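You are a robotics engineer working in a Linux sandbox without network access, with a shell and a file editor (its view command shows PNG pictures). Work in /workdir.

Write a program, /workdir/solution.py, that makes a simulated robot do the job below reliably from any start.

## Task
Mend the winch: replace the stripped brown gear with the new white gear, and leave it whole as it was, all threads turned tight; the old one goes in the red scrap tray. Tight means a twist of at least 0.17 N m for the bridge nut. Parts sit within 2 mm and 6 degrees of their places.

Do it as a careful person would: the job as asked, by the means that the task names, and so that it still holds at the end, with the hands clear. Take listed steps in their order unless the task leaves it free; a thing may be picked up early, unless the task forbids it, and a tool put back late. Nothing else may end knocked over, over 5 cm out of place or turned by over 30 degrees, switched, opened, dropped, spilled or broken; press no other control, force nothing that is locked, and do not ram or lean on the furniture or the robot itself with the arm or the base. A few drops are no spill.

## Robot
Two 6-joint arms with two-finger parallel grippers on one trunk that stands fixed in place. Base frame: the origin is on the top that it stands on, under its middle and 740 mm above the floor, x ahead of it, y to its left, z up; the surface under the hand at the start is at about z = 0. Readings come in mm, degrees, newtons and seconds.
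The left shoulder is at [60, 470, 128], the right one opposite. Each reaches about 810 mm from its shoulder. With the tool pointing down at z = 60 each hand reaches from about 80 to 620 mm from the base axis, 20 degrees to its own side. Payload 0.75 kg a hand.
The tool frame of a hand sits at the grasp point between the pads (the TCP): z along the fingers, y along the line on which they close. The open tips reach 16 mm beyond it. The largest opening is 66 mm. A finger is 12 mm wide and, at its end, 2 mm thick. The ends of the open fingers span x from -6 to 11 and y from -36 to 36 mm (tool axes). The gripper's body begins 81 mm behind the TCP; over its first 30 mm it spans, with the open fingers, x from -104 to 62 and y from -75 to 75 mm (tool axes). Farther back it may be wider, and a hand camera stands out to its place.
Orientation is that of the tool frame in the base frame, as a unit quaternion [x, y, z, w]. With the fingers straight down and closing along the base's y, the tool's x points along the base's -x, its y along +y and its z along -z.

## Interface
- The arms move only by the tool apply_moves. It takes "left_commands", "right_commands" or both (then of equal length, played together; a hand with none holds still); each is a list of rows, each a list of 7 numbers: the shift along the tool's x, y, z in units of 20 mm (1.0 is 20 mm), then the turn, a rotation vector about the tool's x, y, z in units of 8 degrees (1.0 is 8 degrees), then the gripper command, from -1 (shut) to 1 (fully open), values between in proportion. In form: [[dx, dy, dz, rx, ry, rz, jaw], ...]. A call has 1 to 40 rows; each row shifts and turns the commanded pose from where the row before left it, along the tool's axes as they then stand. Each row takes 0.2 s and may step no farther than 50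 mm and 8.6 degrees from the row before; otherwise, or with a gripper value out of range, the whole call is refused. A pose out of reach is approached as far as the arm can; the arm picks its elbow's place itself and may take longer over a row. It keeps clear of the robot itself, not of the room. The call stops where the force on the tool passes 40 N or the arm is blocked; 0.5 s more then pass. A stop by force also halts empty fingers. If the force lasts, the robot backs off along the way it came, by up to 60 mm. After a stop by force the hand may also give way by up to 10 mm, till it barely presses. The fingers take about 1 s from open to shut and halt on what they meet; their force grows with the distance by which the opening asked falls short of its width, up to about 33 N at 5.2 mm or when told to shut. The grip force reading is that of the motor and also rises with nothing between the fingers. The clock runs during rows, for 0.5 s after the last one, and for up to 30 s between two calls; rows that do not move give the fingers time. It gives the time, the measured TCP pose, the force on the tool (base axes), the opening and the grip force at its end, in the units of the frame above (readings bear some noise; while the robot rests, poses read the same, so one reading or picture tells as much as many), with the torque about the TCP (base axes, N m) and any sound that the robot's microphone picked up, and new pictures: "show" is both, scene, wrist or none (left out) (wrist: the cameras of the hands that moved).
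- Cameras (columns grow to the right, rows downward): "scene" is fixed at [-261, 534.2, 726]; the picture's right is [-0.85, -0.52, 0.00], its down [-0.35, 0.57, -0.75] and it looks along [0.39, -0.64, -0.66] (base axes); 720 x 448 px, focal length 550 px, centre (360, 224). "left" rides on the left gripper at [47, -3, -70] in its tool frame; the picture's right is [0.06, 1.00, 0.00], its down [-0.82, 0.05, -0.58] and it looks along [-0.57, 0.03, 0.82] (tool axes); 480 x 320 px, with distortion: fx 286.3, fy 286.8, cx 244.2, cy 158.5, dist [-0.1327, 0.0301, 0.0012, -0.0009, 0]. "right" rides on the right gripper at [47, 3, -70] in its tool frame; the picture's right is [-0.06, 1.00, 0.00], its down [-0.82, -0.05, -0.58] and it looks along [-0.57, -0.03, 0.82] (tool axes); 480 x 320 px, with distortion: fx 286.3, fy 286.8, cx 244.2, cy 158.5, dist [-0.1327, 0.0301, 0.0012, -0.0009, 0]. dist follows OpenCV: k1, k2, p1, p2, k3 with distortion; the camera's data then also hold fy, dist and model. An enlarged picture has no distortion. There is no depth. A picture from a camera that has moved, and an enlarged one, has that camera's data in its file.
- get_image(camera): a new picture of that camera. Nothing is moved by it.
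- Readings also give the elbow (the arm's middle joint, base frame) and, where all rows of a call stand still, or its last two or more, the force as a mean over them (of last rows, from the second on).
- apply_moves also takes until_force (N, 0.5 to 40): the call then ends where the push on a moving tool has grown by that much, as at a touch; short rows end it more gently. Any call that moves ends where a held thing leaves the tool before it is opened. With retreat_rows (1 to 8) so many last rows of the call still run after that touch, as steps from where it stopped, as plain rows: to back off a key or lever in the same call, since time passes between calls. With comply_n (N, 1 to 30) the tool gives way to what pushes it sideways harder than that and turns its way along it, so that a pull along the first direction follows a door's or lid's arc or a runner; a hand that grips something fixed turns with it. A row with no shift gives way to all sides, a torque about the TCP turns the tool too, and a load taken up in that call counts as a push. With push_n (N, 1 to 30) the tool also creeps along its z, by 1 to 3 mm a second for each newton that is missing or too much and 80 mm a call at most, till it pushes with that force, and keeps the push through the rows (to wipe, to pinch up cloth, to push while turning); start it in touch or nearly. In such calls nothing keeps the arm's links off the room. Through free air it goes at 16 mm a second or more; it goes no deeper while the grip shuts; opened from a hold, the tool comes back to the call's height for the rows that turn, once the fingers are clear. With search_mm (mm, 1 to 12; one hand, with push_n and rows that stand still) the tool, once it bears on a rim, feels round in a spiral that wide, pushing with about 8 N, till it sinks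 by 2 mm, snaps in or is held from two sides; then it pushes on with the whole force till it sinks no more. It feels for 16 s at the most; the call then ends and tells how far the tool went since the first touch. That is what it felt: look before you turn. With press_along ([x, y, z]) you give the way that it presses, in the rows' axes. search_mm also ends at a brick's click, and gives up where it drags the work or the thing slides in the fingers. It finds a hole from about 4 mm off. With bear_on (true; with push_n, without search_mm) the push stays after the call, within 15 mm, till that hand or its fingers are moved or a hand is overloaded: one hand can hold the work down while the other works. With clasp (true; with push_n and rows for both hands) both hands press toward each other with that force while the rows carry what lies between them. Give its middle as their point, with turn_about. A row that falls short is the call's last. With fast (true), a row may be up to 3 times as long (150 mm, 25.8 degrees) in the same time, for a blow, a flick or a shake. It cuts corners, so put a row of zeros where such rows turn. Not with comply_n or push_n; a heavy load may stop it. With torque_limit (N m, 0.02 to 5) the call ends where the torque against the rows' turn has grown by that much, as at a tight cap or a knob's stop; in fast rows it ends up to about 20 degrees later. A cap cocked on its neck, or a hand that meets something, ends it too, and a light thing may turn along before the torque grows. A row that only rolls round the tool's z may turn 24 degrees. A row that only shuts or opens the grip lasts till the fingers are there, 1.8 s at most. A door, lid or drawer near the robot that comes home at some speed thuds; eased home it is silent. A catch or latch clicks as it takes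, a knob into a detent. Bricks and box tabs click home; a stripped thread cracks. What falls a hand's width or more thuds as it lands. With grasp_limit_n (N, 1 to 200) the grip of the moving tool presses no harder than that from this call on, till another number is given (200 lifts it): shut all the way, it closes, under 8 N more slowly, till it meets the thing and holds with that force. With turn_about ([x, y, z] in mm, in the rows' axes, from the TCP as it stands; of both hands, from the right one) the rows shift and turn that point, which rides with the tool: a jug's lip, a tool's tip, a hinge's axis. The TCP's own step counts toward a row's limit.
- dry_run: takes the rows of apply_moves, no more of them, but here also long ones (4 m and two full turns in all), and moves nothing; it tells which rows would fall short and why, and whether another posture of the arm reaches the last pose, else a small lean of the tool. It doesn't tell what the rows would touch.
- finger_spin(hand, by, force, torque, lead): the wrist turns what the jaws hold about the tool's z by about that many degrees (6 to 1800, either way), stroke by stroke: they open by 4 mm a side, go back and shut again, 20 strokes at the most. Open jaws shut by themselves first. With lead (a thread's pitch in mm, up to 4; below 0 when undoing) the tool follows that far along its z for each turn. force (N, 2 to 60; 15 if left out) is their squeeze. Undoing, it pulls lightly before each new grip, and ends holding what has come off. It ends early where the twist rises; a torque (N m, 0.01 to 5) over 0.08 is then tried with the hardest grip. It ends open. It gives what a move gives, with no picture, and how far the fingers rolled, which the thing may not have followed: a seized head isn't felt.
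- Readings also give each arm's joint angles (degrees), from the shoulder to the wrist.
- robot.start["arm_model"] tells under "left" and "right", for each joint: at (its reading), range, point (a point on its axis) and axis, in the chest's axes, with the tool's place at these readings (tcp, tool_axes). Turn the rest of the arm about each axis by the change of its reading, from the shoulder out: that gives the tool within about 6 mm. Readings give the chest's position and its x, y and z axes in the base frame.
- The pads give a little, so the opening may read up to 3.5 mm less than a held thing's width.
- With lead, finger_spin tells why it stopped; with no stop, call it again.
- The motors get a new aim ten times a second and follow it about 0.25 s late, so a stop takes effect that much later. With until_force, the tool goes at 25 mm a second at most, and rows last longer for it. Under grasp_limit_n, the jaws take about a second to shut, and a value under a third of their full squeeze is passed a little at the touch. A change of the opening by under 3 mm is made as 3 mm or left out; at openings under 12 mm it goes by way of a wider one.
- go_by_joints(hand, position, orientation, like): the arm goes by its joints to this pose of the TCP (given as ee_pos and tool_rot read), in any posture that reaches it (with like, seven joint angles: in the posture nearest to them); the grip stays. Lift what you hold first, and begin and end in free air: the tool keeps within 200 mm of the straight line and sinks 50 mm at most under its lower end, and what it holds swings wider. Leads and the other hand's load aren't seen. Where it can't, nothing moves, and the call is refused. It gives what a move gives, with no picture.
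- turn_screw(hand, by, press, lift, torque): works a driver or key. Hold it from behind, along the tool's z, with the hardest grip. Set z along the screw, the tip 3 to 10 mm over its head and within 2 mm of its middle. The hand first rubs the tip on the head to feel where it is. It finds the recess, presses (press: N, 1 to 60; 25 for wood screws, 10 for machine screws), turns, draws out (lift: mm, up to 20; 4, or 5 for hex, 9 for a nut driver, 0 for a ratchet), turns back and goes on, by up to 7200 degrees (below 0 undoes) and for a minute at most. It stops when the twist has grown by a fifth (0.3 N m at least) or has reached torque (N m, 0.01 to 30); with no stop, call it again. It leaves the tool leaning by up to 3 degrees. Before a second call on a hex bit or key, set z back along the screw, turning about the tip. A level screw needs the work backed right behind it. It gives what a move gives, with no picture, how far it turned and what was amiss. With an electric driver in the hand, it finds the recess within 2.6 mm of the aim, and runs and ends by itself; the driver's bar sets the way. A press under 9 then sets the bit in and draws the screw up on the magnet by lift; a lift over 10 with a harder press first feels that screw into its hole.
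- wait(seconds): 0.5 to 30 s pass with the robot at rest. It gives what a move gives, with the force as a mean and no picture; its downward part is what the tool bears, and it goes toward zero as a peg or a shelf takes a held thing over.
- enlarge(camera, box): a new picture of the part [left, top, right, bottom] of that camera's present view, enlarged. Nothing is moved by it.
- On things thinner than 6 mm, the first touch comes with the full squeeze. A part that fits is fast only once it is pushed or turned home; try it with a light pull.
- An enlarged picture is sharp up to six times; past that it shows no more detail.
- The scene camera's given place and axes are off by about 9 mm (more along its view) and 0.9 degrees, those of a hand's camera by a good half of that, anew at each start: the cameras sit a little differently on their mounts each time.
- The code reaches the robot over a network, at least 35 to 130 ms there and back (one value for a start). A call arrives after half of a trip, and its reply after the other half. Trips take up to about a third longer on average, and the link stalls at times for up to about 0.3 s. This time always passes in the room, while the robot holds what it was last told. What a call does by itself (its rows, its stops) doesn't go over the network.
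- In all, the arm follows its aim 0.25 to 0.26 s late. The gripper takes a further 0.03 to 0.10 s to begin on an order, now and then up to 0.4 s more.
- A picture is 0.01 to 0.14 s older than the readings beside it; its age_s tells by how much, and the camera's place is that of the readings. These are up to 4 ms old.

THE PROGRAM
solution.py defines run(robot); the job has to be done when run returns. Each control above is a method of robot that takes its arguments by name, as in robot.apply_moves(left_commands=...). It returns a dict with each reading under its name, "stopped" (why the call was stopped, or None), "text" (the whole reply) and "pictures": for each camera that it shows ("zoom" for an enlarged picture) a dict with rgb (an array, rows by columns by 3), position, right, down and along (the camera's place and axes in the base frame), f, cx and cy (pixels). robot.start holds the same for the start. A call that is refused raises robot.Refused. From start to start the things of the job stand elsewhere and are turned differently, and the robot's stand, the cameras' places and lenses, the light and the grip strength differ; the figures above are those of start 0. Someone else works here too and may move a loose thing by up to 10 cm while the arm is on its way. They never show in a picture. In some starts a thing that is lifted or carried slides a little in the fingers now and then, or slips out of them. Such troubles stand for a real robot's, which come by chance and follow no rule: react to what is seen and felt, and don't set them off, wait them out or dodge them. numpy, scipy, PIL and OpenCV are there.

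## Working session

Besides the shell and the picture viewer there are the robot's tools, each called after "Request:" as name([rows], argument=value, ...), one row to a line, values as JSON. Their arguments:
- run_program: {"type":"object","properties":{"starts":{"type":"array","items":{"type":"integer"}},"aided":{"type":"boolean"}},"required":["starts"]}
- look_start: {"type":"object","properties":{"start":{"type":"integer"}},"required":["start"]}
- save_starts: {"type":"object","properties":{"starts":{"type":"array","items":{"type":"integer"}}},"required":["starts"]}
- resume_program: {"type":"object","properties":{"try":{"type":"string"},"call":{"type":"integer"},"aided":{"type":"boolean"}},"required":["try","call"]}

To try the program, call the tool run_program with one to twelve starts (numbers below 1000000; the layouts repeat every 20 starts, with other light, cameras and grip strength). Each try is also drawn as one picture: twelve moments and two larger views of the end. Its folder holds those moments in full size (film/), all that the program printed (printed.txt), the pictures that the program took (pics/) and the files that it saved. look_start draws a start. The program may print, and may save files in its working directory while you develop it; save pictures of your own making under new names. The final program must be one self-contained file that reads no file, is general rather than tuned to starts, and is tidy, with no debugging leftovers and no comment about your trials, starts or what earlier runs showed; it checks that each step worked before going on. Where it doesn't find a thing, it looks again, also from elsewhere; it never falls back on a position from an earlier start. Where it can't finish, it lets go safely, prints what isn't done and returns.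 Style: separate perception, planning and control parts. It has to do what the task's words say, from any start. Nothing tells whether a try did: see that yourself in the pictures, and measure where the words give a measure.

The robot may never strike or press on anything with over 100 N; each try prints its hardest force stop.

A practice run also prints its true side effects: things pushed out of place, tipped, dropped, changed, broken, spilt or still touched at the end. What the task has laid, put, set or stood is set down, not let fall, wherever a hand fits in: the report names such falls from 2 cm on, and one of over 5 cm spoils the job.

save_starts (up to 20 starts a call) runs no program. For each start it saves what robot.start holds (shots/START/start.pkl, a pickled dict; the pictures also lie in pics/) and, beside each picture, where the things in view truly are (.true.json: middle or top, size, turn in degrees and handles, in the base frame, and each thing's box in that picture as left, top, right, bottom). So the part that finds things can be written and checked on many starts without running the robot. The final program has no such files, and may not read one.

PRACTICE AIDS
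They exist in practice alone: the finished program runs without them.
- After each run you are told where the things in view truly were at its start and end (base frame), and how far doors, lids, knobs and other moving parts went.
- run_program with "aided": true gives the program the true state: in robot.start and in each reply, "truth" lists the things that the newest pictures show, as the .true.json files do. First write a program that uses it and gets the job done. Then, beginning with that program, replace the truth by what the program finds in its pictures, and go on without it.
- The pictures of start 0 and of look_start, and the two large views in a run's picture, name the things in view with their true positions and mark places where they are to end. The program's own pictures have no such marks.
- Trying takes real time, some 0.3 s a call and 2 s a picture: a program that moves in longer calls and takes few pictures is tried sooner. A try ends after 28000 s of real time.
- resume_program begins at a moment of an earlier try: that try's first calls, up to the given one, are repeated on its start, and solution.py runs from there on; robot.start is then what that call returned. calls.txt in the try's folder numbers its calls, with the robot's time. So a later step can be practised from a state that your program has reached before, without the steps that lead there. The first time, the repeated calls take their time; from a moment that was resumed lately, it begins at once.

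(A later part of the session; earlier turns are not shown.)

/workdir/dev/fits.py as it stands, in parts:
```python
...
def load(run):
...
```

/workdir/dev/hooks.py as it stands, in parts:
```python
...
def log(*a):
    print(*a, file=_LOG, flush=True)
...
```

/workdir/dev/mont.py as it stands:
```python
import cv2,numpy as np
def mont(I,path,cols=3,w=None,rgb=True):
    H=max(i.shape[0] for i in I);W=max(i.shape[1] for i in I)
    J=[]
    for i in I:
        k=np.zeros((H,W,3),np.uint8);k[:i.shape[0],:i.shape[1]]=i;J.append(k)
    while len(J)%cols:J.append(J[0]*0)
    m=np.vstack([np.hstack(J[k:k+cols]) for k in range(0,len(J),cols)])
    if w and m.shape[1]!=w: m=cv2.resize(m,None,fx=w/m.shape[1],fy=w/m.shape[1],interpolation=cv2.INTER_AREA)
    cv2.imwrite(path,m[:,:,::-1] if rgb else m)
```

```bash
cd /workdir && cat src/80_hand* src/90_job*
```

```text
# ============================================================================
# Control: what a hand does with a part
# ============================================================================

class Hand:
    """An arm that works by what its camera shows."""

    TIGHT = 0.28

    def __init__(self, arm, world):
        self.arm, self.world = arm, world
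        self.wrist_friction = []

    def travel(self, target, **options):
        if not self.arm.glide(*route(self.arm, target), **options):
            raise Setback(f"the {self.arm.side} arm did not get through")

    def back_off(self):
        """Rise from wherever a step has ended, letting go of what is gripped but not lifted."""
        arm = self.arm
        if not arm.held and arm.jaw == -1 and arm.opening > 5:
            arm.set_jaws(arm.opening + 20)
        if arm.tool[2, 3] < CRUISE - 10:
            arm.glide(shifted(arm.tool, (CRUISE - arm.tool[2, 3]) * EZ), step=6, free=False)

    def look(self, part=None):
        """Correct the beliefs by a new picture. Tells whether it showed the part, or else the winch."""
        view = View(self.arm)
        held = not self.arm.held or self.world.sight_held(view)
        winch = self.world.sight_winch(view)
        if part is None:
            return held and winch
        if part.fitted:
            return winch
        return self.world.sight_loose(view, part) or self.world.find_loose(view, part)

    def inspect(self, part, frame):
        """Go over a place and tell whether the part is seen there, on its pins or loose."""
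        arm, world = self.arm, self.world
        self.back_off()
        arm.set_jaws(arm.OPEN)
        self.travel(vantage(world, arm, part, frame), show="wrist")
        view, part.frame, part.fitted = View(arm), frame, False
        world.sight_winch(view)
        if np.linalg.norm(frame[:2, 3] - world.seat(part)[:2, 3]) < 30 and world.sight_fitted(view, part):
            return True
        return world.sight_loose(view, part) or world.find_loose(view, part)

    def line_up(self, target, tolerance, part=None):
        """Bring the tool to target(), which may change with what is seen."""
        arm = self.arm
        point, length = (arm.held.in_hand[:3, 3], arm.held.length) if arm.held else (TIP, 0)
        for attempt in range(10):
            arm.settle(target(), show="wrist")
            if not self.look(part):
                raise Setback(f"the {(part or arm.held).name} is not seen where it should be")
            offset = carry(target(), point) - carry(arm.tool, point)
            turning = twist_between(arm.tool, target())[3:]
            miss = np.linalg.norm(offset[:2]) + np.radians(abs(turning[2])) * 0.35 * length
            if max(miss, 0.6 * np.linalg.norm(turning[:2])) < tolerance * (1 + 0.15 * attempt):
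                return
        raise Setback("the hand does not come to rest on its mark")

    def come_to(self, target, tolerance):
        """Settle on target by the readings alone."""
        for attempt in range(8):
            miss = twist_between(self.arm.tool, target)[:3]
            if np.abs(miss).max() < tolerance + 0.2 * attempt:
                return miss
            self.arm.settle(target)
        raise Setback("the hand does not come to rest on its mark")

    def lower(self, target, force, step):
        """Go down toward target until something is met. A first stop may be only the joints' friction."""
        arm = self.arm
        for _ in range(3):
            if arm.glide(target, step=step, until_force=force, free=False) or arm.tool[2, 3] < target[2, 3] + 4:
                return True
        return False

    def foot(self):
        """The frame of the part that is held."""
        return self.arm.tool @ self.arm.held.in_hand

    def take_hold(self, part, yaw):
        arm = self.arm
        arm.set_jaws(part.width + 22)

        def hover():
            return shifted(grasp_on(part.frame, part, yaw), (part.height - part.tips + 8) * EZ)

        for height in ([] if part.fitted else [CRUISE]) + [max(hover()[2, 3] + 25, 68)]:
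            self.travel(shifted(hover(), (height - hover()[2, 3]) * EZ), show="wrist")
            if not self.look(part):
                raise Setback(f"the {part.name} is not seen where it should be")
        self.line_up(hover, 1.2, part)
        target = shifted(grasp_on(part.frame, part, yaw), 0.7 * EZ)
        if not self.lower(target, 10, 4):
            raise Setback(f"the fingers meet something at the {part.name}")
        self.come_to(target, 1.5)
        self.grip(part)

    def grip(self, part):
        self.arm.set_jaws(0)
        if not -4.5 < self.arm.opening - part.width < 1.5:
            raise Setback(f"the fingers did not close on the {part.name}")
        part.in_hand = inverse(self.arm.tool) @ part.frame
        part.in_hand[1, 3] = 0
        part.gripped = part.in_hand

    def lift(self, part):
        """Draw the part that is gripped straight up, off its pins."""
        arm, fitted = self.arm, part.fitted
        rise = max(part.clear - part.frame[2, 3], 0) * fitted + 12
        arm.held, part.fitted = part, False
        if not arm.glide(shifted(arm.tool, rise * EZ), step=4, free=False, show="wrist"):
            arm.held, part.fitted = None, fitted
            raise Setback(f"the {part.name} does not come up")
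        self.look()

    def let_go(self):
        arm, part = self.arm, self.arm.held
        part.frame, arm.held = self.foot(), None
        self.draw_back(part)

    def draw_back(self, part):
        self.arm.set_jaws(part.width + 20)
        self.arm.glide(shifted(self.arm.tool, (part.height - part.tips + 14) * EZ), step=6, free=False, show="wrist")

    def set_down(self, place):
        arm, part = self.arm, self.arm.held
        yaw = yaw_for(self.world, arm, part, place)
        self.travel(holding(part, shifted(place, 52 * EZ), yaw), show="wrist")
        self.look()
        if self.lower(holding(part, shifted(place, 14 * EZ), yaw), 8, 5):
            arm.glide(holding(part, shifted(place, -14 * EZ), yaw), step=2, until_force=5, free=False)
        if self.foot()[2, 3] > place[2, 3] + 8:
            self.world.bare &= gap_to(CELLS, place, part.length, part.breadth) > 10
            raise Setback(f"the {part.name} does not come to stand where it should")
        self.let_go()
        part.frame = upright(part.frame[:3, 3], yaw_of(part.frame))
        if not self.look(part):
            raise Setback(f"the {part.name} is not seen where it was set down")

    def gap(self):
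        """How high the part that is held is over its seat."""
        return self.foot()[2, 3] - self.arm.held.seat[2, 3]

    def offer(self, yaw):
        """Line the part that is held up over its pins, and lower it until it meets something."""
        arm, part, seat = self.arm, self.arm.held, self.world.seat(self.arm.held)
        over = shifted(seat, (part.clear + 4 - part.seat[2, 3]) * EZ)
        self.travel(holding(part, shifted(over, 12 * EZ), yaw), show="wrist")
        self.look()
        self.line_up(lambda: holding(part, over, yaw), 0.5)
        self.press(holding(part, seat, yaw), 5)

    def press(self, seated, force):
        self.arm.glide(shifted(seated, -6 * EZ), step=2.5, until_force=force, free=False, show="wrist")
        self.look()

    def work_home(self):
        """Turn the part to and fro under a light push until teeth, flats or holes meet."""
        arm, part = self.arm, self.arm.held
        for swing in part.swing * np.array([1, -2, 3, -4, 4, -4]):
            if self.gap() < 1.5 or (self.foot()[2, 3] > part.clear - 3 and part.name != "drum"):
                break
            arm.send([shifted(arm.aim, -4 * EZ)], rest=0)
            arm.roll(swing, -2, step=min(3, part.swing / 2), torque_limit=0.12)
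            self.press(shifted(arm.tool, -self.gap() * EZ), 10)
        return self.gap() < 1.5

    def slide_on(self):
        world, part = self.world, self.arm.held
        self.offer(yaw_for(world, self.arm, part, world.seat(part)))
        if not self.work_home():
            raise Setback(f"the {part.name} does not go home")
        self.let_go()
        self.confirm(part)

    def confirm(self, part):
        """See that a part that has been let go sits in its place."""
        world, view = self.world, View(self.arm)
        part.frame, part.fitted = world.seat(part), True
        world.sight_winch(view)
        world.sight_fitted(view, part)
        part.frame = world.seat(part)

    def comes_up(self):
        """Pull gently on what is gripped, and tell whether it follows."""
        arm = self.arm
        aim, height = arm.aim, arm.reading[2, 3]
        arm.send([shifted(aim, rise * EZ) for rise in (5, 10, 14)])
        if arm.reading[2, 3] - height > 3:
            return True
        arm.send([aim])
        return False

    def regrip(self, nut, yaw):
        """Open, turn the wrist back to yaw and take the nut anew."""
        arm, target = self.arm, grasp_on(nut.frame, nut, yaw)
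        arm.set_jaws(48)
        arm.roll(arm.roll_at(target) - arm.roll_at(arm.tool))
        self.wrist_friction.append(abs(arm.moment[2]))
        miss = self.come_to(target, 2.2)
        arm.send([shifted(arm.aim, 0.3 * miss)], rest=0)
        self.grip(nut)

    def spin(self, nut, angle, **options):
        """Turn the nut that is gripped, following its thread. Gives how far it went."""
        turned = self.arm.roll(angle, angle / 360 * PITCH, **options)
        nut.frame = shifted(nut.frame, turned / 360 * PITCH * EZ)
        return turned

    def unscrew(self, nut):
        low, high = stroke_for(self.world, self.arm, nut)
        self.take_hold(nut, low)
        while nut.frame[2, 3] < STUD_TOP + 4:
            self.spin(nut, high - low)
            if nut.frame[2, 3] > THREAD_TOP - 1 and self.comes_up():
                return self.lift(nut)
            self.regrip(nut, low)
        raise Setback(f"the {nut.name} does not come off")

    def start_nut(self):
        """Set the nut that is held on its stud and turn it until the thread holds it."""
        arm, nut = self.arm, self.arm.held
        low, high = stroke_for(self.world, arm, nut)
        self.offer(high)
        nut.frame = shifted(self.world.seat(nut), (THREAD_TOP - nut.seat[2, 3]) * EZ)
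        arm.send([shifted(arm.aim, -3 * EZ)])
        self.spin(nut, low - high, step=10, torque_limit=0.12)
        if self.comes_up():
            raise Setback(f"the {nut.name} does not take its thread")
        arm.held, nut.fitted = None, True

    def run_down(self, nut):
        """Turn the nut that is gripped down its thread until it is tight."""
        arm = self.arm
        low, high = stroke_for(self.world, arm, nut)
        while nut.frame[2, 3] > nut.seat[2, 3] - 3:
            self.regrip(nut, high)
            near = nut.frame[2, 3] < nut.seat[2, 3] + 1.7
            self.spin(nut, low - high, step=8 if near else 22, torque_limit=0.1)
            if arm.stopped:
                if arm.roll_at(arm.tool) < -120:
                    self.regrip(nut, high)
                if self.tighten(nut):
                    self.draw_back(nut)
                    return self.confirm(nut)
        raise Setback(f"the {nut.name} does not get tight")

    def tighten(self, nut):
        """Turn on in small steps. Tells whether the twist, less the wrist's friction, got high enough."""
        friction, twists = np.median(self.wrist_friction), [0.0]
        for step in range(20):
            self.spin(nut, -2, rest=3)
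            twists.append(self.arm.moment[2] - friction)
            if np.mean(twists[-2:]) > self.TIGHT:
                return True
            if step > 3 and max(twists) < 0.1:
                break
        return False


# ============================================================================
# The job
# ============================================================================

class Job:
    TRIES, LOOKOUTS = 8, (230, 310, 160)

    def __init__(self, robot):
        self.arms = [Arm(robot, side) for side in ("left", "right")]
        self.world = World([arm.kinematics.shoulder for arm in self.arms])
        self.hands = {arm: Hand(arm, self.world) for arm in self.arms}
        self.busy = None

    def use(self, arm):
        """The hand of this arm, with the other one out of its way."""
        if self.busy not in (None, arm):
            self.hands[self.busy].travel(lookout(self.busy))
        self.busy = arm
        return self.hands[arm]

    def hand_for(self, part, place, goal):
        """A hand that reaches place, and goal too if one does."""
        arms = arms_for(self.arms, place[:3, 3], goal[:3, 3]) or arms_for(self.arms, place[:3, 3])
        if not arms:
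            raise Setback(f"the {part.name} is out of reach")
        return self.use(arms[0])

    def overview(self, ahead=230):
        """Views of the whole table from both hands."""
        world, views = self.world, []
        for arm in self.arms:
            hand, own = self.use(arm), []
            arm.jaw = 1.0
            for aside in (400, 260, 120):
                hand.travel(lookout(arm, aside, ahead), show="wrist")
                if not arm.calibrated:
                    world.calibrate(arm)
                own.append(View(arm))
                if world.winch is not None:
                    world.sight_winch(own[-1], 0.72)
            if arm.table_tone is None:
                arm.table_tone = table_tone([view.picture for view in own])
            views += own
        return views

    def survey(self):
        """Find the winch, the tray, the free table and the new gear."""
        world, views = self.world, []
        for arm in sorted(self.arms, key=lambda arm: abs(arm.tool[1, 3])):
            world.calibrate(arm)
            arm.glide(fingers_down(lookout(arm)[:3, 3], 0), lookout(arm))
        for ahead in self.LOOKOUTS:
            views += self.overview(ahead)
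            if (world.winch is not None or world.find_winch(views)) and world.find_tray(views):
                world.map_table(views)
                return self.locate(world.parts["white gear"], views)
        raise Setback("the winch or the tray is not seen")

    def locate(self, part, views=None):
        """Look for a part where it is believed to be, and then all over the table."""
        world, believed = self.world, part.frame
        for ahead in self.LOOKOUTS:
            if believed is not None and self.hand_for(part, believed, believed).inspect(part, believed):
                return
            part.frame = None
            for score, place in world.likely_places(views or self.overview(ahead), part)[:3]:
                if score > 0.3 and arms_for(self.arms, place[:3, 3]):
                    if self.hand_for(part, place, world.seat(part)).inspect(part, place):
                        return
            part.frame, views = believed, None
        raise Setback(f"the {part.name} is not found")

    def fetch(self, part, goal):
        """The hand that holds the part and reaches goal; the part changes hands on the table if need be."""
        if self.busy.held is not part:
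            hand = self.hand_for(part, part.frame, goal)
            if part.threaded and part.fitted:
                hand.unscrew(part)
            else:
                hand.take_hold(part, yaw_for(self.world, hand.arm, part, part.frame))
                hand.lift(part)
        if not arms_for([self.busy], goal[:3, 3]):
            self.hands[self.busy].set_down(resting_place(self.world, self.arms, part, goal[:3, 3]))
            return self.fetch(part, goal)
        return self.hands[self.busy]

    def park(self, part):
        self.hands[self.busy].set_down(resting_place(self.world, [self.busy], part, self.world.seat(part)[:3, 3]))

    def take_off(self, part):
        self.fetch(part, self.world.seat(part))
        self.park(part)

    def scrap(self, part):
        world = self.world
        self.fetch(part, world.tray).set_down(shifted(world.tray, 4 * EZ))
        if not any(world.find_tray(self.overview(ahead)) for ahead in self.LOOKOUTS):
            raise Setback("the tray is not seen")
        if gap_to(part.frame[:3, 3], world.tray, *TRAY) > 0:
            raise Setback(f"the {part.name} is not in the tray")

    def put_on(self, part):
        self.fetch(part, self.world.seat(part)).slide_on()

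    def screw_on(self, nut):
        seat = self.world.seat(nut)
        if nut.fitted and nut.frame[2, 3] < THREAD_TOP - 1.5:
            hand = self.hand_for(nut, seat, seat)
            hand.take_hold(nut, stroke_for(self.world, hand.arm, nut)[1])
        else:
            hand = self.fetch(nut, seat)
            hand.start_nut()
        hand.run_down(nut)

    def attempt(self, step, part):
        """Do a step; after a setback, find the part or take it anew, and do the step again."""
        for count in range(self.TRIES):
            try:
                if count:
                    self.hands[self.busy].back_off()
                    if self.busy.held is None:
                        self.locate(part)
                    elif count % 2 == 0:
                        self.park(part)
                return step(part)
            except Setback as setback:
                print(f"Setback: {setback}")
        raise Setback(f"the step with the {part.name} does not work")

    def withdraw(self):
        """Set down what is still held, and take the hand away."""
        for _ in range(3 * (self.busy is not None)):
            try:
                self.hands[self.busy].back_off()
                if self.busy.held:
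                    self.park(self.busy.held)
                return self.hands[self.busy].travel(lookout(self.busy))
            except Setback as setback:
                print(f"Setback: {setback}")


def run(robot):
    job = Job(robot)
    steps = [*((job.take_off, name) for name in ("drum", "far nut", "near nut", "bridge", "red gear", "green gear")),
             (job.scrap, "brown gear"),
             *((job.put_on, name) for name in ("white gear", "green gear", "red gear", "bridge")),
             (job.screw_on, "near nut"), (job.screw_on, "far nut"), (job.put_on, "drum")]
    try:
        job.survey()
        while steps:
            job.attempt(steps[0][0], job.world.parts[steps[0][1]])
            steps.pop(0)
        print("The winch is mended.")
    except (Setback, robot.Refused) as reason:
        print(f"Stopped: {reason}")
        print("Not done:", ", ".join(f"{step.__name__.replace('_', ' ')} the {name}" for step, name in steps))
    job.withdraw()
```

```bash
cd /workdir && cat dev/hooks.py dev/st.py dev/show.py dev/t_b.py dev/lib.py; nproc; free -g
```

```text
# ---------------------------------------------------------------- development hooks
import pickle, time as _time
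np.set_printoptions(precision=1, suppress=True, linewidth=220)
_LOG = open("log.txt", "w"); _N = [0]; _T0 = _time.time()
def log(*a):
    print(*a, file=_LOG, flush=True)
_take = Arm.take
def _logged_take(self, reply):
    _take(self, reply)
    if hasattr(self, "aim"):
        log(f"  [{reply['time_s']:.0f}] {self.side[0]} tool", self.tool[:3, 3], "tilt", turn_of(self.tool[:3, :3] @ fingers_down([0,0,0], yaw_of(self.tool) + 180)[:3, :3].T)[:2],
            f"yaw {wrapped(yaw_of(self.tool) + 180):.1f} lag", twist_between(self.aim, self.reading), "F", self.force, "M", np.array2string(self.moment, precision=2), "w", self.opening, reply[self.side + "_grip_force"], reply.get("stopped") or "",
            *[l for l in reply["text"].split("\n") if not l.startswith(("time_s", "left_", "right_", "chest", "right joints", "left joints"))])
Arm.take = _logged_take
_fit = Fit.__init__
_FITS = open("fits.pkl", "wb")
def _logged_fit(self, picture, solids, guess, pivot, sigma, others=(), **k):
    _fit(self, picture, solids, guess, pivot, sigma, others, **k)
    import sys
    who = sys._getframe(1).f_code.co_name
    if not hasattr(picture, "n"):
        picture.n = _N[0] = _N[0] + 1
        pickle.dump(dict(kind="pic", n=picture.n, rgb=picture.rgb.astype(np.uint8), focal=picture.focal, centre=picture.centre, dist=picture.distortion, covered=np.packbits(picture.covered)), _FITS)
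    pickle.dump(dict(kind="fit", n=picture.n, who=who, guess=guess, pivot=pivot, sigma=self.sigma, frame=self.frame, support=self.support, pixels=self.outline.pixels, weight=getattr(self, "weight", None), others=[f for _, f in others], state=_STATE()), _FITS); _FITS.flush()
    log(f"    fit#{picture.n} {who} n={self.count} sup={self.support:.2f}", self.twist, "sd", np.array2string(np.sqrt(np.diag(self.covariance)), precision=2))
Fit.__init__ = _logged_fit
_JOB = []
def _STATE():
    if not _JOB: return None
    j = _JOB[0]
    return dict(parts={n: (p.frame, p.fitted, p.in_hand) for n, p in j.world.parts.items()}, winch=j.world.winch,
                arms={a.side: (a.tool, a.mount, a.reading, a.joints, a.opening, a.held and a.held.name) for a in j.arms})
class _Robot:
    """Counts calls and keeps the newest truth."""
    def __init__(s, robot, n=0):
        s.r, s.n, s.start, s.Refused, s.truth = robot, n, robot.start, robot.Refused, {}
        s.note(robot.start)
    def note(s, reply):
        for t in reply.get("truth") or []:
            if "centre" in t:
                name = t["name"]
                if name == "bridge nut": name += str(sum(u["name"] == name for u in reply["truth"][:reply["truth"].index(t)]))
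                old = s.truth.get(name)
                if old is None or np.linalg.norm(np.array(old["centre"]) - t["centre"]) > 0.5 or old.get("yaw") != t.get("yaw") or old.get("tilt") != t.get("tilt"):
                    log("      TRUTH", name, t["centre"], t.get("yaw"), t.get("tilt"))
                s.truth[name] = t
    def __getattr__(s, k):
        f = getattr(s.r, k)
        def g(**a):
            r = f(**a); s.n += 1; s.note(r); return r
        return g
def checkpoint(job, name):
    import copy
    robot = job.arms[0].robot
    log(f"CHECKPOINT {name} call {robot.n} real {_time.time() - _T0:.0f}s")
    def plain(o): return {k: v for k, v in o.__dict__.items() if k not in ("robot", "reply", "kinematics", "error", "lag", "held", "solids", "fixed", "parts")}
    pickle.dump(dict(n=robot.n, start={k: robot.start[k] for k in ("arm_model", "chest position")}, world=plain(job.world), parts={n: plain(p) for n, p in job.world.parts.items()},
                     arms=[(plain(a), (a.error.__dict__, a.lag.__dict__), a.held and a.held.name) for a in job.arms], busy=job.busy and job.busy.side), open(f"cp_{name.replace(' ', '_')}.pkl", "wb"))
def restore(robot, path):
    d = pickle.load(open(path, "rb"))
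    robot = _Robot(robot, d["n"]); start = dict(robot.start); start.update(d["start"])
    fake = dict(right=[1, 0, 0], down=[0, 1, 0], along=[0, 0, 1], position=[0, 0, 0])
    start["pictures"] = dict(left=fake, right=fake); robot.start = start
    job = Job(robot); job.world.__dict__.update(d["world"])
    for n, p in d["parts"].items(): job.world.parts[n].__dict__.update(p)
    for a, (plain, error, held) in zip(job.arms, d["arms"]):
        a.__dict__.update(plain); a.error.__dict__.update(error[0]); a.lag.__dict__.update(error[1]); a.held = held and job.world.parts[held]; a.reply = dict(a.reply, pictures={})
        if a.side == d["busy"]: job.busy = a
    return job
def _trace(cls, *names, after=None):
    for name in names:
        def wrap(f, name=name):
            def g(self, *a, **k):
                if after is None: log("==", name, *[getattr(x, "name", "") for x in a])
                r = f(self, *a, **k)
                if after: after(self, r, *a)
                return r
            g.__name__ = name
            return g
        if hasattr(cls, name): setattr(cls, name, wrap(getattr(cls, name)))
_trace(Hand, "take_hold", "lift", "set_down", "unscrew", "offer", "slide_on", "start_nut", "run_down", "tighten", "inspect", "back_off")
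_trace(Job, "take_off", "scrap", "put_on", "screw_on", "locate", "overview")
_trace(Hand, "press", after=lambda s, r, *a: log("   gap", round(s.gap(), 1), (s.foot()[:3, 3] - s.world.seat(s.arm.held)[:3, 3])[:2], round(tilt_of(s.foot()), 1)))
_trace(Hand, "tighten", after=lambda s, r, nut: log("   tight", r, round(nut.frame[2, 3], 2), "friction", np.median(s.wrist_friction)))
_trace(Hand, "come_to", after=lambda s, r, *a: log("   miss", r))
_trace(World, "sight_fitted", after=lambda s, r, v, p: log("   fitted", p.name, r, round(p.frame[2, 3] - p.seat[2, 3], 2)))
_trace(World, "likely_places", after=lambda s, r, v, p: log("   places", p.name, len(v), [(round(a, 2), b[:2, 3]) for a, b in r[:4]]))
def _after_step(job, r, step, part):
    if _SCENE: job.arms[0].robot.get_image(camera="scene")
    checkpoint(job, step.__name__ + " " + part.name)
_trace(Job, "attempt", after=_after_step)
_trace(Job, "survey", after=lambda j, r: checkpoint(j, "survey"))
_SCENE = True
_setback = Setback.__init__
def _logged_setback(self, text):
    _setback(self, text); log("SETBACK", text)
    if _JOB:
        checkpoint(_JOB[0], f"setback{_JOB[0].arms[0].robot.n}")
Setback.__init__ = _logged_setback
_job = Job.__init__
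def _logged_job(self, robot):
    _job(self, robot); _JOB[:] = [self]
Job.__init__ = _logged_job
_run = run
def run(robot):
    try: _run(_Robot(robot))
    except Exception as e:
        import traceback; log(traceback.format_exc()); print("CRASH", repr(e)[:100])
_find_winch = World.find_winch
def _saved_find_winch(self, views):
    pickle.dump([dict(side=v.arm.side, rgb=v.picture.rgb.astype(np.uint8), focal=v.picture.focal, centre=v.picture.centre, dist=v.picture.distortion, covered=np.packbits(v.picture.covered), reading=v.reading, jacobian=v.jacobian, mount=v.arm.mount) for v in views], open("views.pkl", "wb"))
    return _find_winch(self, views)
World.find_winch = _saved_find_winch

_follow = Arm.follow
_FOL = open("follow.pkl", "wb")
def _logged_follow(self, legs, free=True, **k):
    before = self.reading
    ok = _follow(self, legs, free, **k)
    import sys
    pickle.dump(dict(side=self.side, who=sys._getframe(1).f_code.co_name, by=sys._getframe(2).f_code.co_name, before=before, goal=legs[-1][0], step=legs[-1][1], reading=self.reading, aim=self.aim, J=self.jacobian, lead=self.lead, ok=ok, free=free, k=k, t=self.reply["time_s"], F=self.force), _FOL); _FOL.flush()
    return ok
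Arm.follow = _logged_follow
"""summary of a batch of runs"""
import sys,glob,re,numpy as np
for r in sorted(glob.glob(f'/workdir/runs/{sys.argv[1]}*')):
    L=open(r+'/log.txt').read().split('\n');step='';ev=[];T={};t=0;held=None
    for l in L:
        m=re.match(r'== (take_off|scrap|put_on|screw_on) (.*)',l)
        if m:step=m.group(1)[:4]+' '+m.group(2).strip()
        m=re.match(r'  \[(\d+)\]',l)
        if m:t=int(m.group(1))
        if l.startswith('SETBACK'):ev.append(f'[{t}] {step}: {l[8:]}')
        if l.startswith('Traceback'):ev.append('CRASH')
        m=re.match(r'\s+TRUTH (.*) \[(.*)\] (\S+) (\S+)',l)
        if m:T[m.group(1)]=np.array(eval(m.group(2))+(float(m.group(4)) if m.group(4)!='None' else 0,))
    print(r.split('/')[-1],t,open(r+'/printed.txt').read().strip().split('\n')[-1][:60]);
    for e in ev[:int(sys.argv[2]) if len(sys.argv)>2 else 6]:print('    ',e)
import sys,glob;sys.path.insert(0,'/workdir/dev')
from mont import *
run=glob.glob(f'/workdir/runs/{sys.argv[1]}*')[0]
I=[]
for n in sys.argv[2:]:
    f=sorted(glob.glob(f'{run}/pics/{int(n):03d}_*.png'))[-1]
    im=cv2.imread(f)
    if im.shape[1]!=480: im=cv2.resize(im,(480,int(im.shape[0]*480/im.shape[1])),interpolation=cv2.INTER_AREA)
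    cv2.putText(im,n,(4,16),0,.55,(255,0,255),2);I.append(im)
mont(I,'/workdir/pics/m.png',3,rgb=False)
def run(robot):
    job=restore(robot,'/workdir/runs/018_start21/cp_nut_touch.pkl');w=job.world;P=w.parts
    nut=P['far nut'];hand=job.hands[job.busy];arm=hand.arm
    low,high=stroke_for(w,arm,nut)
    arm.send([shifted(arm.aim,-3*EZ)])
    for k in range(14):
        t=arm.roll(low-high,(low-high)/360,step=8,torque_limit=0.1,show='wrist');log('turned',t)
        if arm.stopped: break
        nut.frame=shifted(w.seat(nut),max(0,6-.67*(k+1))*EZ)
        checkpoint(job,f'stroke{k}')
        hand.regrip(nut,high)
    checkpoint(job,'nut seated')
    for k in range(24):
        t=arm.roll(-2,rest=2,show='wrist' if k%3==2 else 'none');log('turned',t)
import glob,pickle,sys,os
src=''.join(open(f).read() for f in sorted(glob.glob('/workdir/src/[0-8]*.py')))
exec(compile(src,'/workdir/src/all','exec'),globals())
from mont import mont
np.set_printoptions(precision=2,suppress=True,linewidth=200)
def draw(pic,outs,z=1,cols=((255,0,255),(0,255,255),(0,255,0),(255,128,0))):
    im=cv2.resize(pic.rgb.astype(np.uint8),None,fx=z,fy=z,interpolation=cv2.INTER_CUBIC)
    cov=cv2.resize(pic.covered,None,fx=z,fy=z,interpolation=cv2.INTER_NEAREST)
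    cs,_=cv2.findContours(cov,cv2.RETR_LIST,cv2.CHAIN_APPROX_NONE);cv2.drawContours(im,cs,-1,(90,90,200),1)
    for k,o in enumerate(outs):
        for p in (o.pixels if hasattr(o,'pixels') else o):
            q=(p+.5)*z-.5
            cv2.circle(im,(int(round(q[0]*8)),int(round(q[1]*8))),6,cols[k%len(cols)],-1,cv2.LINE_AA,3)
    return im
def log(*a):pass
2
               total        used        free      shared  buff/cache   available
Mem:               3           0           3           0           0           3
Swap:              0           0           0
```

```bash
cd /workdir && ls runs/026_start101 | head -40; grep -n "SETBACK\|^== \|TRUTH red" runs/026_start101/log.txt | sed -n 1,200p | awk 'NR>28' | head -70
```

```text
calls.txt
cp_setback180.pkl
cp_setback185.pkl
cp_setback234.pkl
cp_setback282.pkl
cp_setback332.pkl
cp_setback381.pkl
cp_setback429.pkl
cp_setback475.pkl
cp_survey.pkl
cp_take_off_bridge.pkl
cp_take_off_drum.pkl
cp_take_off_far_nut.pkl
cp_take_off_near_nut.pkl
film
film.png
fits.pkl
follow.pkl
log.txt
pics
printed.txt
solution.py
views.pkl
356:== set_down 
357:      TRUTH red gear [209.0, -122.0, 57.0] -111.0 98
359:SETBACK the red gear slipped out of the fingers
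361:== back_off
362:== locate red gear
363:== inspect red gear 
364:== back_off
373:== take_off red gear
374:== take_hold red gear 
385:SETBACK the right arm did not get through
387:== back_off
388:== locate red gear
390:== inspect red gear 
391:== back_off
400:== overview 
417:== inspect red gear 
418:== back_off
427:== inspect red gear 
428:== back_off
437:== inspect red gear 
438:== back_off
447:== inspect red gear 
448:== back_off
456:== overview 
474:== inspect red gear 
475:== back_off
484:== inspect red gear 
485:== back_off
494:== inspect red gear 
495:== back_off
504:== inspect red gear 
505:== back_off
513:== overview 
529:== inspect red gear 
530:== back_off
539:== inspect red gear 
540:== back_off
549:== inspect red gear 
550:== back_off
559:SETBACK the red gear is not found
561:== back_off
562:== locate red gear
563:== inspect red gear 
564:== back_off
572:== overview 
588:== inspect red gear 
589:== back_off
598:== inspect red gear 
599:== back_off
608:== inspect red gear 
609:== back_off
618:== inspect red gear 
619:== back_off
627:== overview 
645:== inspect red gear 
646:== back_off
655:== inspect red gear 
656:== back_off
665:== inspect red gear 
666:== back_off
675:== inspect red gear 
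676:== back_off
684:== overview 
700:== inspect red gear 
701:== back_off
710:== inspect red gear 
711:== back_off
720:== inspect red gear 
721:== back_off
730:SETBACK the red gear is not found
```

```bash
cd /workdir && sed -n 335,390p runs/026_start101/log.txt | cut -c1-260; sed -n 172,186p runs/026_start101/calls.txt | cut -c1-300
```

```text
  [367] r tool [ 308.9 -268.    18.7] tilt [-0.5  0.2] yaw 90.4 lag [-0.1 -0.1  0.  -0.   0.2 -0. ] F [ 2.5  1.2 -0.3] M [-0.06 -0.01  0.04] w 50.3 0.1 
  [369] r tool [ 311.  -265.7   43.5] tilt [-0.2 -0.2] yaw 90.2 lag [-2.6 -2.3 -4.9 -0.7  1.  -0.3] F [ 0.  -0.2 -5.5] M [ 0.02 -0.16 -0.05] w 50.3 0.1 
    fit#32 sight_winch n=0 sup=0.00 [0. 0. 0. 0. 0. 0.] sd [2.5 2.5 2.5 0.8 0.8 0.8]
    fit#32 fit_part n=138 sup=1.00 [ 0.2  0.2  0.3  0.1 -0.  -0.1] sd [0.09 0.16 0.32 0.21 0.68 0.07]
CHECKPOINT take_off bridge call 173 real 309s
== take_off red gear
== take_hold red gear 
  [370] r tool [ 311.4 -265.3   43.9] tilt [-0.2 -0.2] yaw 90.2 lag [-2.2 -1.9 -4.5 -0.7  1.  -0.3] F [ 0.7  1.7 -4.9] M [-0.09  0.01 -0.07] w 44.2 0.1 
  [373] r tool [ 191.5 -141.   146.2] tilt [ 0.1 -0.1] yaw 90.2 lag [ 3.4 -1.9  3.2 -0.  -0.2  0.1] F [2.  0.1 4.2] M [-0.1   0.14  0.1 ] w 44.2 0.0 
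    fit#33 sight_winch n=672 sup=0.91 [ 0.3  0.2 -0.3 -0.   0.   0. ] sd [0.16 0.14 0.25 0.1  0.09 0.05]
  [375] r tool [ 189.6 -141.1  118.8] tilt [-0.  -0.1] yaw 89.9 lag [-0.6 -0.3  3.6 -0.1 -0.1 -0.3] F [-0.3  1.1  3.1] M [-0.06  0.06 -0.11] w 44.2 0.0 
    fit#34 sight_winch n=647 sup=0.90 [-0.1  0.3 -0.3 -0.1  0.  -0.1] sd [0.11 0.1  0.19 0.08 0.08 0.04]
  [378] r tool [ 189.8 -141.5   78.5] tilt [ 0.2 -0.2] yaw 90.6 lag [ 0.8 -0.6  3.1  0.2 -0.4  0.1] F [-0.3  1.   4.2] M [-0.15 -0.03 -0.01] w 44.2 0.0 
   miss [0.2 0.3 0.2]
  [380] r tool [ 190.  -141.6   77.5] tilt [ 0.  -0.1] yaw 90.8 lag [ 1.  -0.7  2.1 -0.  -0.3  0.3] F [-0.1  1.8  4.6] M [-0.16 -0.04 -0.03] w 21.1 32.7 
== lift red gear
      TRUTH red gear [186.0, -138.0, 96.0] -90.0 0
  [382] r tool [ 190.6 -139.8  101.8] tilt [ 0.1 -0. ] yaw 90.8 lag [ 0.6 -3.1 -8.6 -1.6  0.6 -0.1] F [ 0.2  1.  -6. ] M [ 0.11 -0.01  0.03] w 21.1 33.0 
    fit#35 <genexpr> n=93 sup=0.89 [-0.5 -0.1  0.2  0.2  0.1  0. ] sd [0.13 0.08 0.3  0.23 0.25 0.5 ]
    fit#35 <genexpr> n=93 sup=0.87 [-0.6 -0.1  0.6  0.6  0.6  0. ] sd [0.13 0.09 0.29 0.32 0.34 0.99]
    fit#35 sight_winch n=264 sup=0.94 [-0.7  0.9 -0.4 -0.1 -0.4 -0.2] sd [0.27 0.45 0.26 0.12 0.18 0.09]
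== set_down 
      TRUTH red gear [209.0, -122.0, 57.0] -111.0 98
  [384] r tool [ 224.3 -223.6  149.6] tilt [ 0.2 -0.3] yaw 73.1 lag [-73.3 208.9  72.5   2.1   0.2  64.8] F [ 1.  -0.5  0.7] M [0.08 0.06 0.14] w 0.0 22.9 stopped in row 6 (right hand): the held thing left the tool; the commanded pose is now the measured one s
SETBACK the red gear slipped out of the fingers
CHECKPOINT setback180 call 180 real 321s
== back_off
== locate red gear
== inspect red gear 
== back_off
  [386] r tool [ 224.3 -223.7  149.5] tilt [ 0.2 -0.3] yaw 73.1 lag [ 0.  -0.1 -0.1  0.   0.   0. ] F [ 2.4 -0.9 -0.7] M [0.04 0.06 0.1 ] w 66.0 0.0 
  [388] r tool [ 224.4 -221.4  151. ] tilt [ 0.4 -0. ] yaw 86.6 lag [-0.1 -0.7  0.4 -0.   0.2 -0.4] F [-2.  -2.7 -1.4] M [ 0.01  0.02 -0.11] w 66.0 0.0 
    fit#36 sight_winch n=717 sup=0.93 [-1.3  0.8 -0.4  0.1 -0.2 -0. ] sd [0.21 0.18 0.31 0.09 0.1  0.04]
    fit#36 fit_part n=146 sup=0.09 [ 5.6  0.9 -0.7 -0.1 -0.  -0. ] sd [0.34 0.63 1.69 0.66 0.62 1.5 ]
   places red gear 1 [(0.39, array([362., 118.])), (0.19, array([419., 172.])), (0.19, array([ 452., -203.]))]
    fit#36 fit_part n=145 sup=0.61 [ 4.4 -3.4 -4.3 -0.3 -0.1  0. ] sd [1.16 2.74 1.62 0.9  0.88 3.  ]
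    fit#36 fit_part n=99 sup=0.44 [-1.8 -2.1 -3.2  0.  -0.  -0. ] sd [1.59 3.03 1.52 0.9  0.87 3.  ]
    fit#36 fit_part n=36 sup=0.83 [ 0.7  6.6  1.  -0.2  0.2  0. ] sd [2.25 0.99 2.21 0.94 0.95 3.  ]
== take_off red gear
== take_hold red gear 
  [390] r tool [ 225.9 -221.4  151.1] tilt [0.5 0.1] yaw 86.8 lag [ 0.2 -0.   0.2  0.1  0.2 -0.2] F [-0.6 -1.   1.4] M [-0.15 -0.02 -0.13] w 43.9 0.0 
      TRUTH leaflet [494.0, -176.0, 133.0] -77.0 0
  [393] r tool [ 451.4 -194.3  148.7] tilt [-0.1  0.2] yaw 110.2 lag [-3.6  2.6 -2.9 -0.1  1.   0.2] F [-11.7  -7.8  -2.4] M [ 0.04 -0.13 -0.15] w 43.9 0.0 
    fit#37 sight_winch n=0 sup=0.00 [0. 0. 0. 0. 0. 0.] sd [2.5 2.5 2.5 0.8 0.8 0.8]
    fit#37 fit_part n=146 sup=0.38 [ 5.8  0.8  1.  -0.1 -0.3 -0. ] sd [0.21 0.36 1.23 0.62 0.54 1.5 ]
   places red gear 1 [(0.45, array([335., 175.])), (0.3, array([494., 208.]))]
    fit#37 fit_part n=122 sup=0.20 [ 1.7 -3.4 -4.7  0.2  0.   0. ] sd [1.01 2.92 1.69 0.96 0.92 3.  ]
    fit#37 fit_part n=42 sup=0.81 [-2.1  3.3  3.6  0.4 -0.  -0. ] sd [0.56 3.42 1.59 0.91 0.98 3.  ]
      TRUTH leaflet [519.0, -121.0, 133.0] -80.0 0
  [395] r tool [461.  -78.2 145. ] tilt [0.1 0.2] yaw 112.4 lag [ -28.9 -285.8   60.6    0.2    0.4    3. ] F [-3.6 -5.   1.6] M [ 0.02 -0.14  0.05] w 43.9 0.1  right hand out of reach, approached as far as the arm can: row 5 (row 5: the arm is stretched; shor
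SETBACK the right arm did not get through
CHECKPOINT setback185 call 185 real 329s
== back_off
== locate red gear
  [400] r tool [ 231.4 -399.4  324. ] tilt [-0.1  0.1] yaw 90.2 lag [-0.4  1.8 -0.   0.8 -0.6 -0. ] F [4.8 3.3 3.7] M [-0.03 -0.14 -0.11] w 43.9 0.1 
== inspect red gear 
172 368.6 s apply_moves
173 368.8 s get_image
174 369.9 s apply_moves
175 373.2 s apply_moves
176 374.9 s apply_moves
177 378.1 s apply_moves
178 379.6 s apply_moves
179 381.9 s apply_moves
180 384.5 s apply_moves
181 386.4 s apply_moves
182 388.5 s apply_moves
183 390.3 s apply_moves
184 393.2 s apply_moves
185 395.2 s apply_moves
186 399.6 s apply_moves
```

```bash
cd /workdir && ls runs/026_start101/pics | sed -n 1,400p | awk -F_ '$1>=172 && $1<=186' | grep png; python3 dev/show.py 026_start101 174 175 176 179 182 184
```

```text
185_right.png
186_right.pngTraceback (most recent call last):
  File "/workdir/dev/show.py", line 6, in <module>
    f=sorted(glob.glob(f'{run}/pics/{int(n):03d}_*.png'))[-1]
      ~~~~~~~~~~~~~~~~~~~~~~~~~~~~~~~~~~~~~~~~~~~~~~~~~~~^^^^
IndexError: list index out of range
```

```bash
cd /workdir && ls runs/026_start101/pics | grep png | sed -n 75,100p | tr '\n' ' '; ls runs/026_start101/pics | grep scene | tr '\n' ' '
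```

```text
275_left.png 277_left.png 278_left.png 279_left.png 281_right.png 282_right.png 283_right.png 286_left.png 289_left.png 291_left.png 293_left.png 294_left.png 295_left.png 296_left.png 298_right.png 300_right.png 301_right.png 304_left.png 306_left.png 308_left.png 310_left.png 311_left.png 313_left.png 314_left.png 316_right.png 317_right.png 000_scene.json 000_scene.png 031_scene.json 031_scene.png 112_scene.json 112_scene.png 192_scene.json 192_scene.png 206_scene.json 206_scene.png 
```

```bash
cd /workdir && ls runs/026_start101/pics | grep png | sed -n 30,60p | tr '\n' ' '; grep CHECKPOINT runs/026_start101/log.txt | head -6; cat dev/fits.py; cat dev/ov.py
```

```text
192_scene.png 194_right.png 195_right.png 196_right.png 199_right.png 200_right.png 205_right.png 206_scene.png 208_right.png 209_right.png 212_right.png 213_right.png 215_right.png 218_right.png 219_right.png 222_left.png 223_left.png 224_left.png 226_left.png 228_right.png 229_right.png 230_right.png 233_left.png 236_left.png 238_left.png 240_left.png 241_left.png 242_left.png 243_left.png 246_right.png 247_right.png CHECKPOINT survey call 11 real 86s
CHECKPOINT take_off drum call 23 real 106s
CHECKPOINT take_off far nut call 89 real 195s
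CHECKPOINT take_off near nut call 160 real 289s
CHECKPOINT take_off bridge call 173 real 309s
CHECKPOINT setback180 call 180 real 321s
import pickle,glob,json,cv2,numpy as np
def load(run):
    run=glob.glob(f'/workdir/runs/{run}*')[0];P={};F=[]
    with open(run+'/fits.pkl','rb') as f:
        while 1:
            try:d=pickle.load(f)
            except EOFError:break
            if d['kind']=='pic':P[d['n']]=d
            else:F.append(d)
    return run,P,F
def picture(Picture,d):
    p=Picture(dict(rgb=d['rgb'],f=d['focal'][0],fy=d['focal'][1],cx=d['centre'][0]+.5,cy=d['centre'][1]+.5,dist=d['dist']))
    p.covered=np.unpackbits(d['covered'])[:p.covered.size].reshape(p.covered.shape).copy();return p
def filepic(Picture,run,n):
    f=sorted(glob.glob(f'{run}/pics/{n:03d}_*.png'))[-1];d=json.load(open(f[:-4]+'.json'));d['rgb']=cv2.imread(f)[:,:,::-1];return d
import sys;sys.path.insert(0,'/workdir/dev')
from lib import *
from fits import *
run,P,F=load(sys.argv[1]);I=[];box=[int(v) for v in sys.argv[2].split(',')];z=int(sys.argv[3])
for n in map(int,sys.argv[4:]):
    p=picture(Picture,P[n]);fs=[f for f in F if f['n']==n]
    im=draw(p,[f['pixels'] for f in fs],z);im=im[box[1]*z:box[3]*z,box[0]*z:box[2]*z].copy();cv2.putText(im,str(n),(4,16),0,.55,(255,0,255),2);I.append(im)
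mont(I,'/workdir/pics/m.png',max(1,1500//I[0].shape[1]))
```

```bash
cd /workdir && python3 dev/ov.py 026_start101 0,0,480,320 1 34 35 36 37 38 39
```

```text
(no output)
```

View /workdir/pics/m.png

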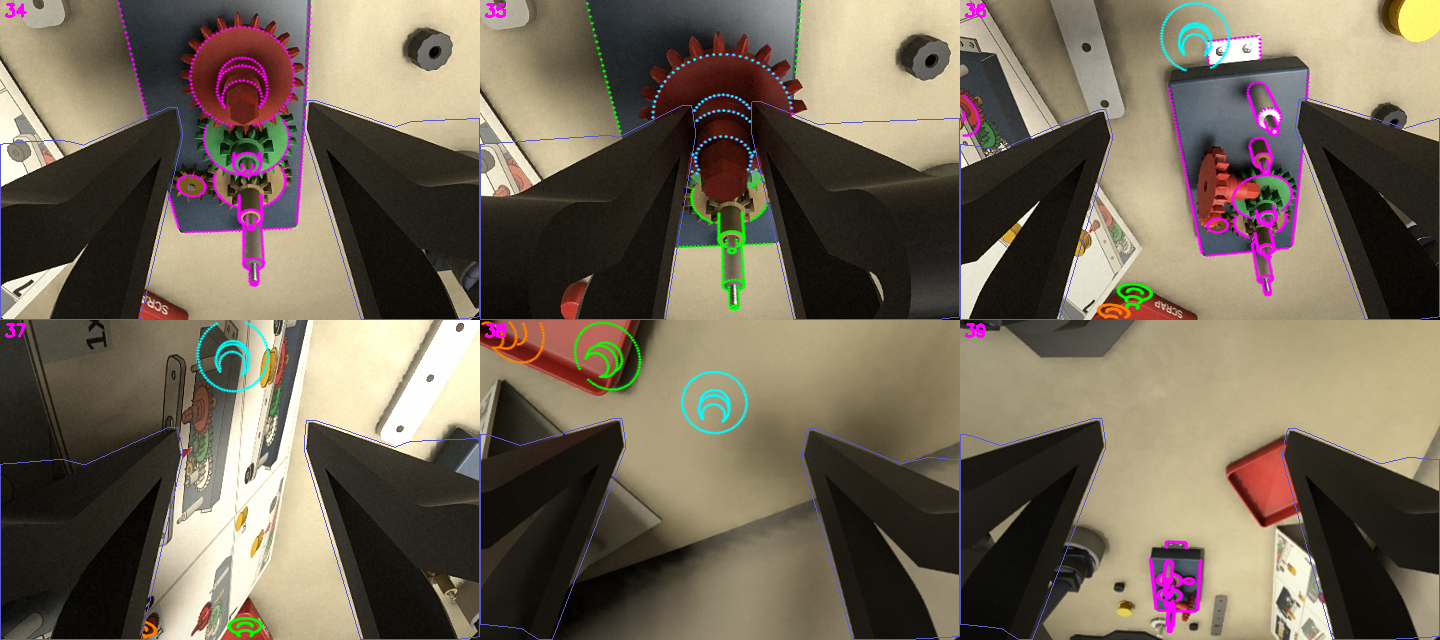

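```bash
cd /workdir && cat > dev/moves.py <<'EOF'
"""things that moved while not being the part at work"""
import sys,glob,re,numpy as np
for r in sorted(glob.glob(f'/workdir/runs/{sys.argv[1]}*')):
    step='';T={};t=0;prev=''
    for l in open(r+'/log.txt'):
        m=re.match(r'== (take_off|scrap|put_on|screw_on) (.*)',l)
        if m and m.group(2).strip()!=step:prev,step=step,m.group(2).strip()
        m=re.match(r'  \[(\d+)\]',l)
        if m:t=int(m.group(1))
        m=re.match(r'\s+TRUTH (.*) \[(.*)\] (\S+) (\S+)',l)
        if m:
            n=m.group(1);p=np.array(eval(m.group(2)))
            if n in T and np.linalg.norm(p-T[n])>6 and 'nut' not in n and not(step and (step in n or n in step or (step=='white gear' and 'new' in n) or (step=='brown gear' and 'strip' in n))): print(r[-12:],t,'step',step,'|',n,T[n],'->',p,m.group(3),m.group(4))
            T[n]=p
EOF
python3 dev/moves.py 026 | grep -v start101 | head -30; grep -h "   fitted" runs/026*/log.txt | awk '{k=$2" "$3; if($3=="True"||$3=="False"){k=$2; ok=$3; v=$4} else {ok=$4; v=$5}; a[k]=a[k]" "(ok=="True"?v:"X")} END{for(k in a)print k":"a[k]}'; python3 - <<'EOF'
import pickle
d=pickle.load(open('/workdir/runs/026_start101/cp_survey.pkl','rb'))
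print(d['start']['arm_model']['right'])
EOF
```

```text
026_start106 534 step green gear | leaflet [401. -49. 133.] -> [407. -44. 133.] -89.0 0
red gear: 0.0 0.0 0.0 0.0 0.0 0.0 0.0 0.0 0.0 0.0 0.0 0.0
drum: 0.0 0.0 0.0 0.0 0.0 0.0 0.0 0.0 0.0 0.0 0.0
far nut: 0.0 0.0 0.0 0.15 0.06 1.25 0.71 0.0 0.89 0.0 1.09
white gear: 0.0 0.0 0.4 0.0 0.0 0.0 0.0 0.8 0.12 0.0 0.0
near nut: 0.0 0.74 0.0 0.35 0.16 0.0 0.0 0.01 0.0 0.0 0.12
bridge: 1.35 0.62 1.45 1.11 0.96 0.87 0.71 1.42 0.89 1.16 0.53
green gear: 0.0 0.0 0.11 0.0 0.0 0.0 0.0 0.0 0.0 0.0 0.0
{'at': [2.4, -15.57, 0.0, 101.82, -0.05, 94.74, 2.3], 'range': [[-175.0, 175.0], [-104.0, 70.0], [0.0, 0.0], [2.0, 178.0], [-175.0, 175.0], [-105.0, 126.0], [-175.0, 175.0]], 'point': [[60.0, -470.0, -48.0], [60.0, -470.0, 0.0], [60.0, -470.0, 0.0], [36.9, -471.0, 305.0], [236.3, -462.6, 318.1], [336.0, -458.4, 324.6], [334.2, -458.6, 219.9]], 'axis': [[0.0, 0.0, 1.0], [-0.0418, 0.9991, 0.0], [0.0, 0.0, 0.0], [-0.0418, 0.9991, 0.0], [0.997, 0.0417, 0.0653], [-0.0418, 0.9991, -0.0009], [-0.0173, -0.0016, -0.9998]], 'slides': [False, False, False, False, False, False, False], 'tcp': [332.6, -458.8, 124.9], 'tool_axes': [[-0.9999, -0.0007, 0.0165], [-0.0008, 1.0, -0.0016], [-0.0165, -0.0016, -0.9999]]}
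```

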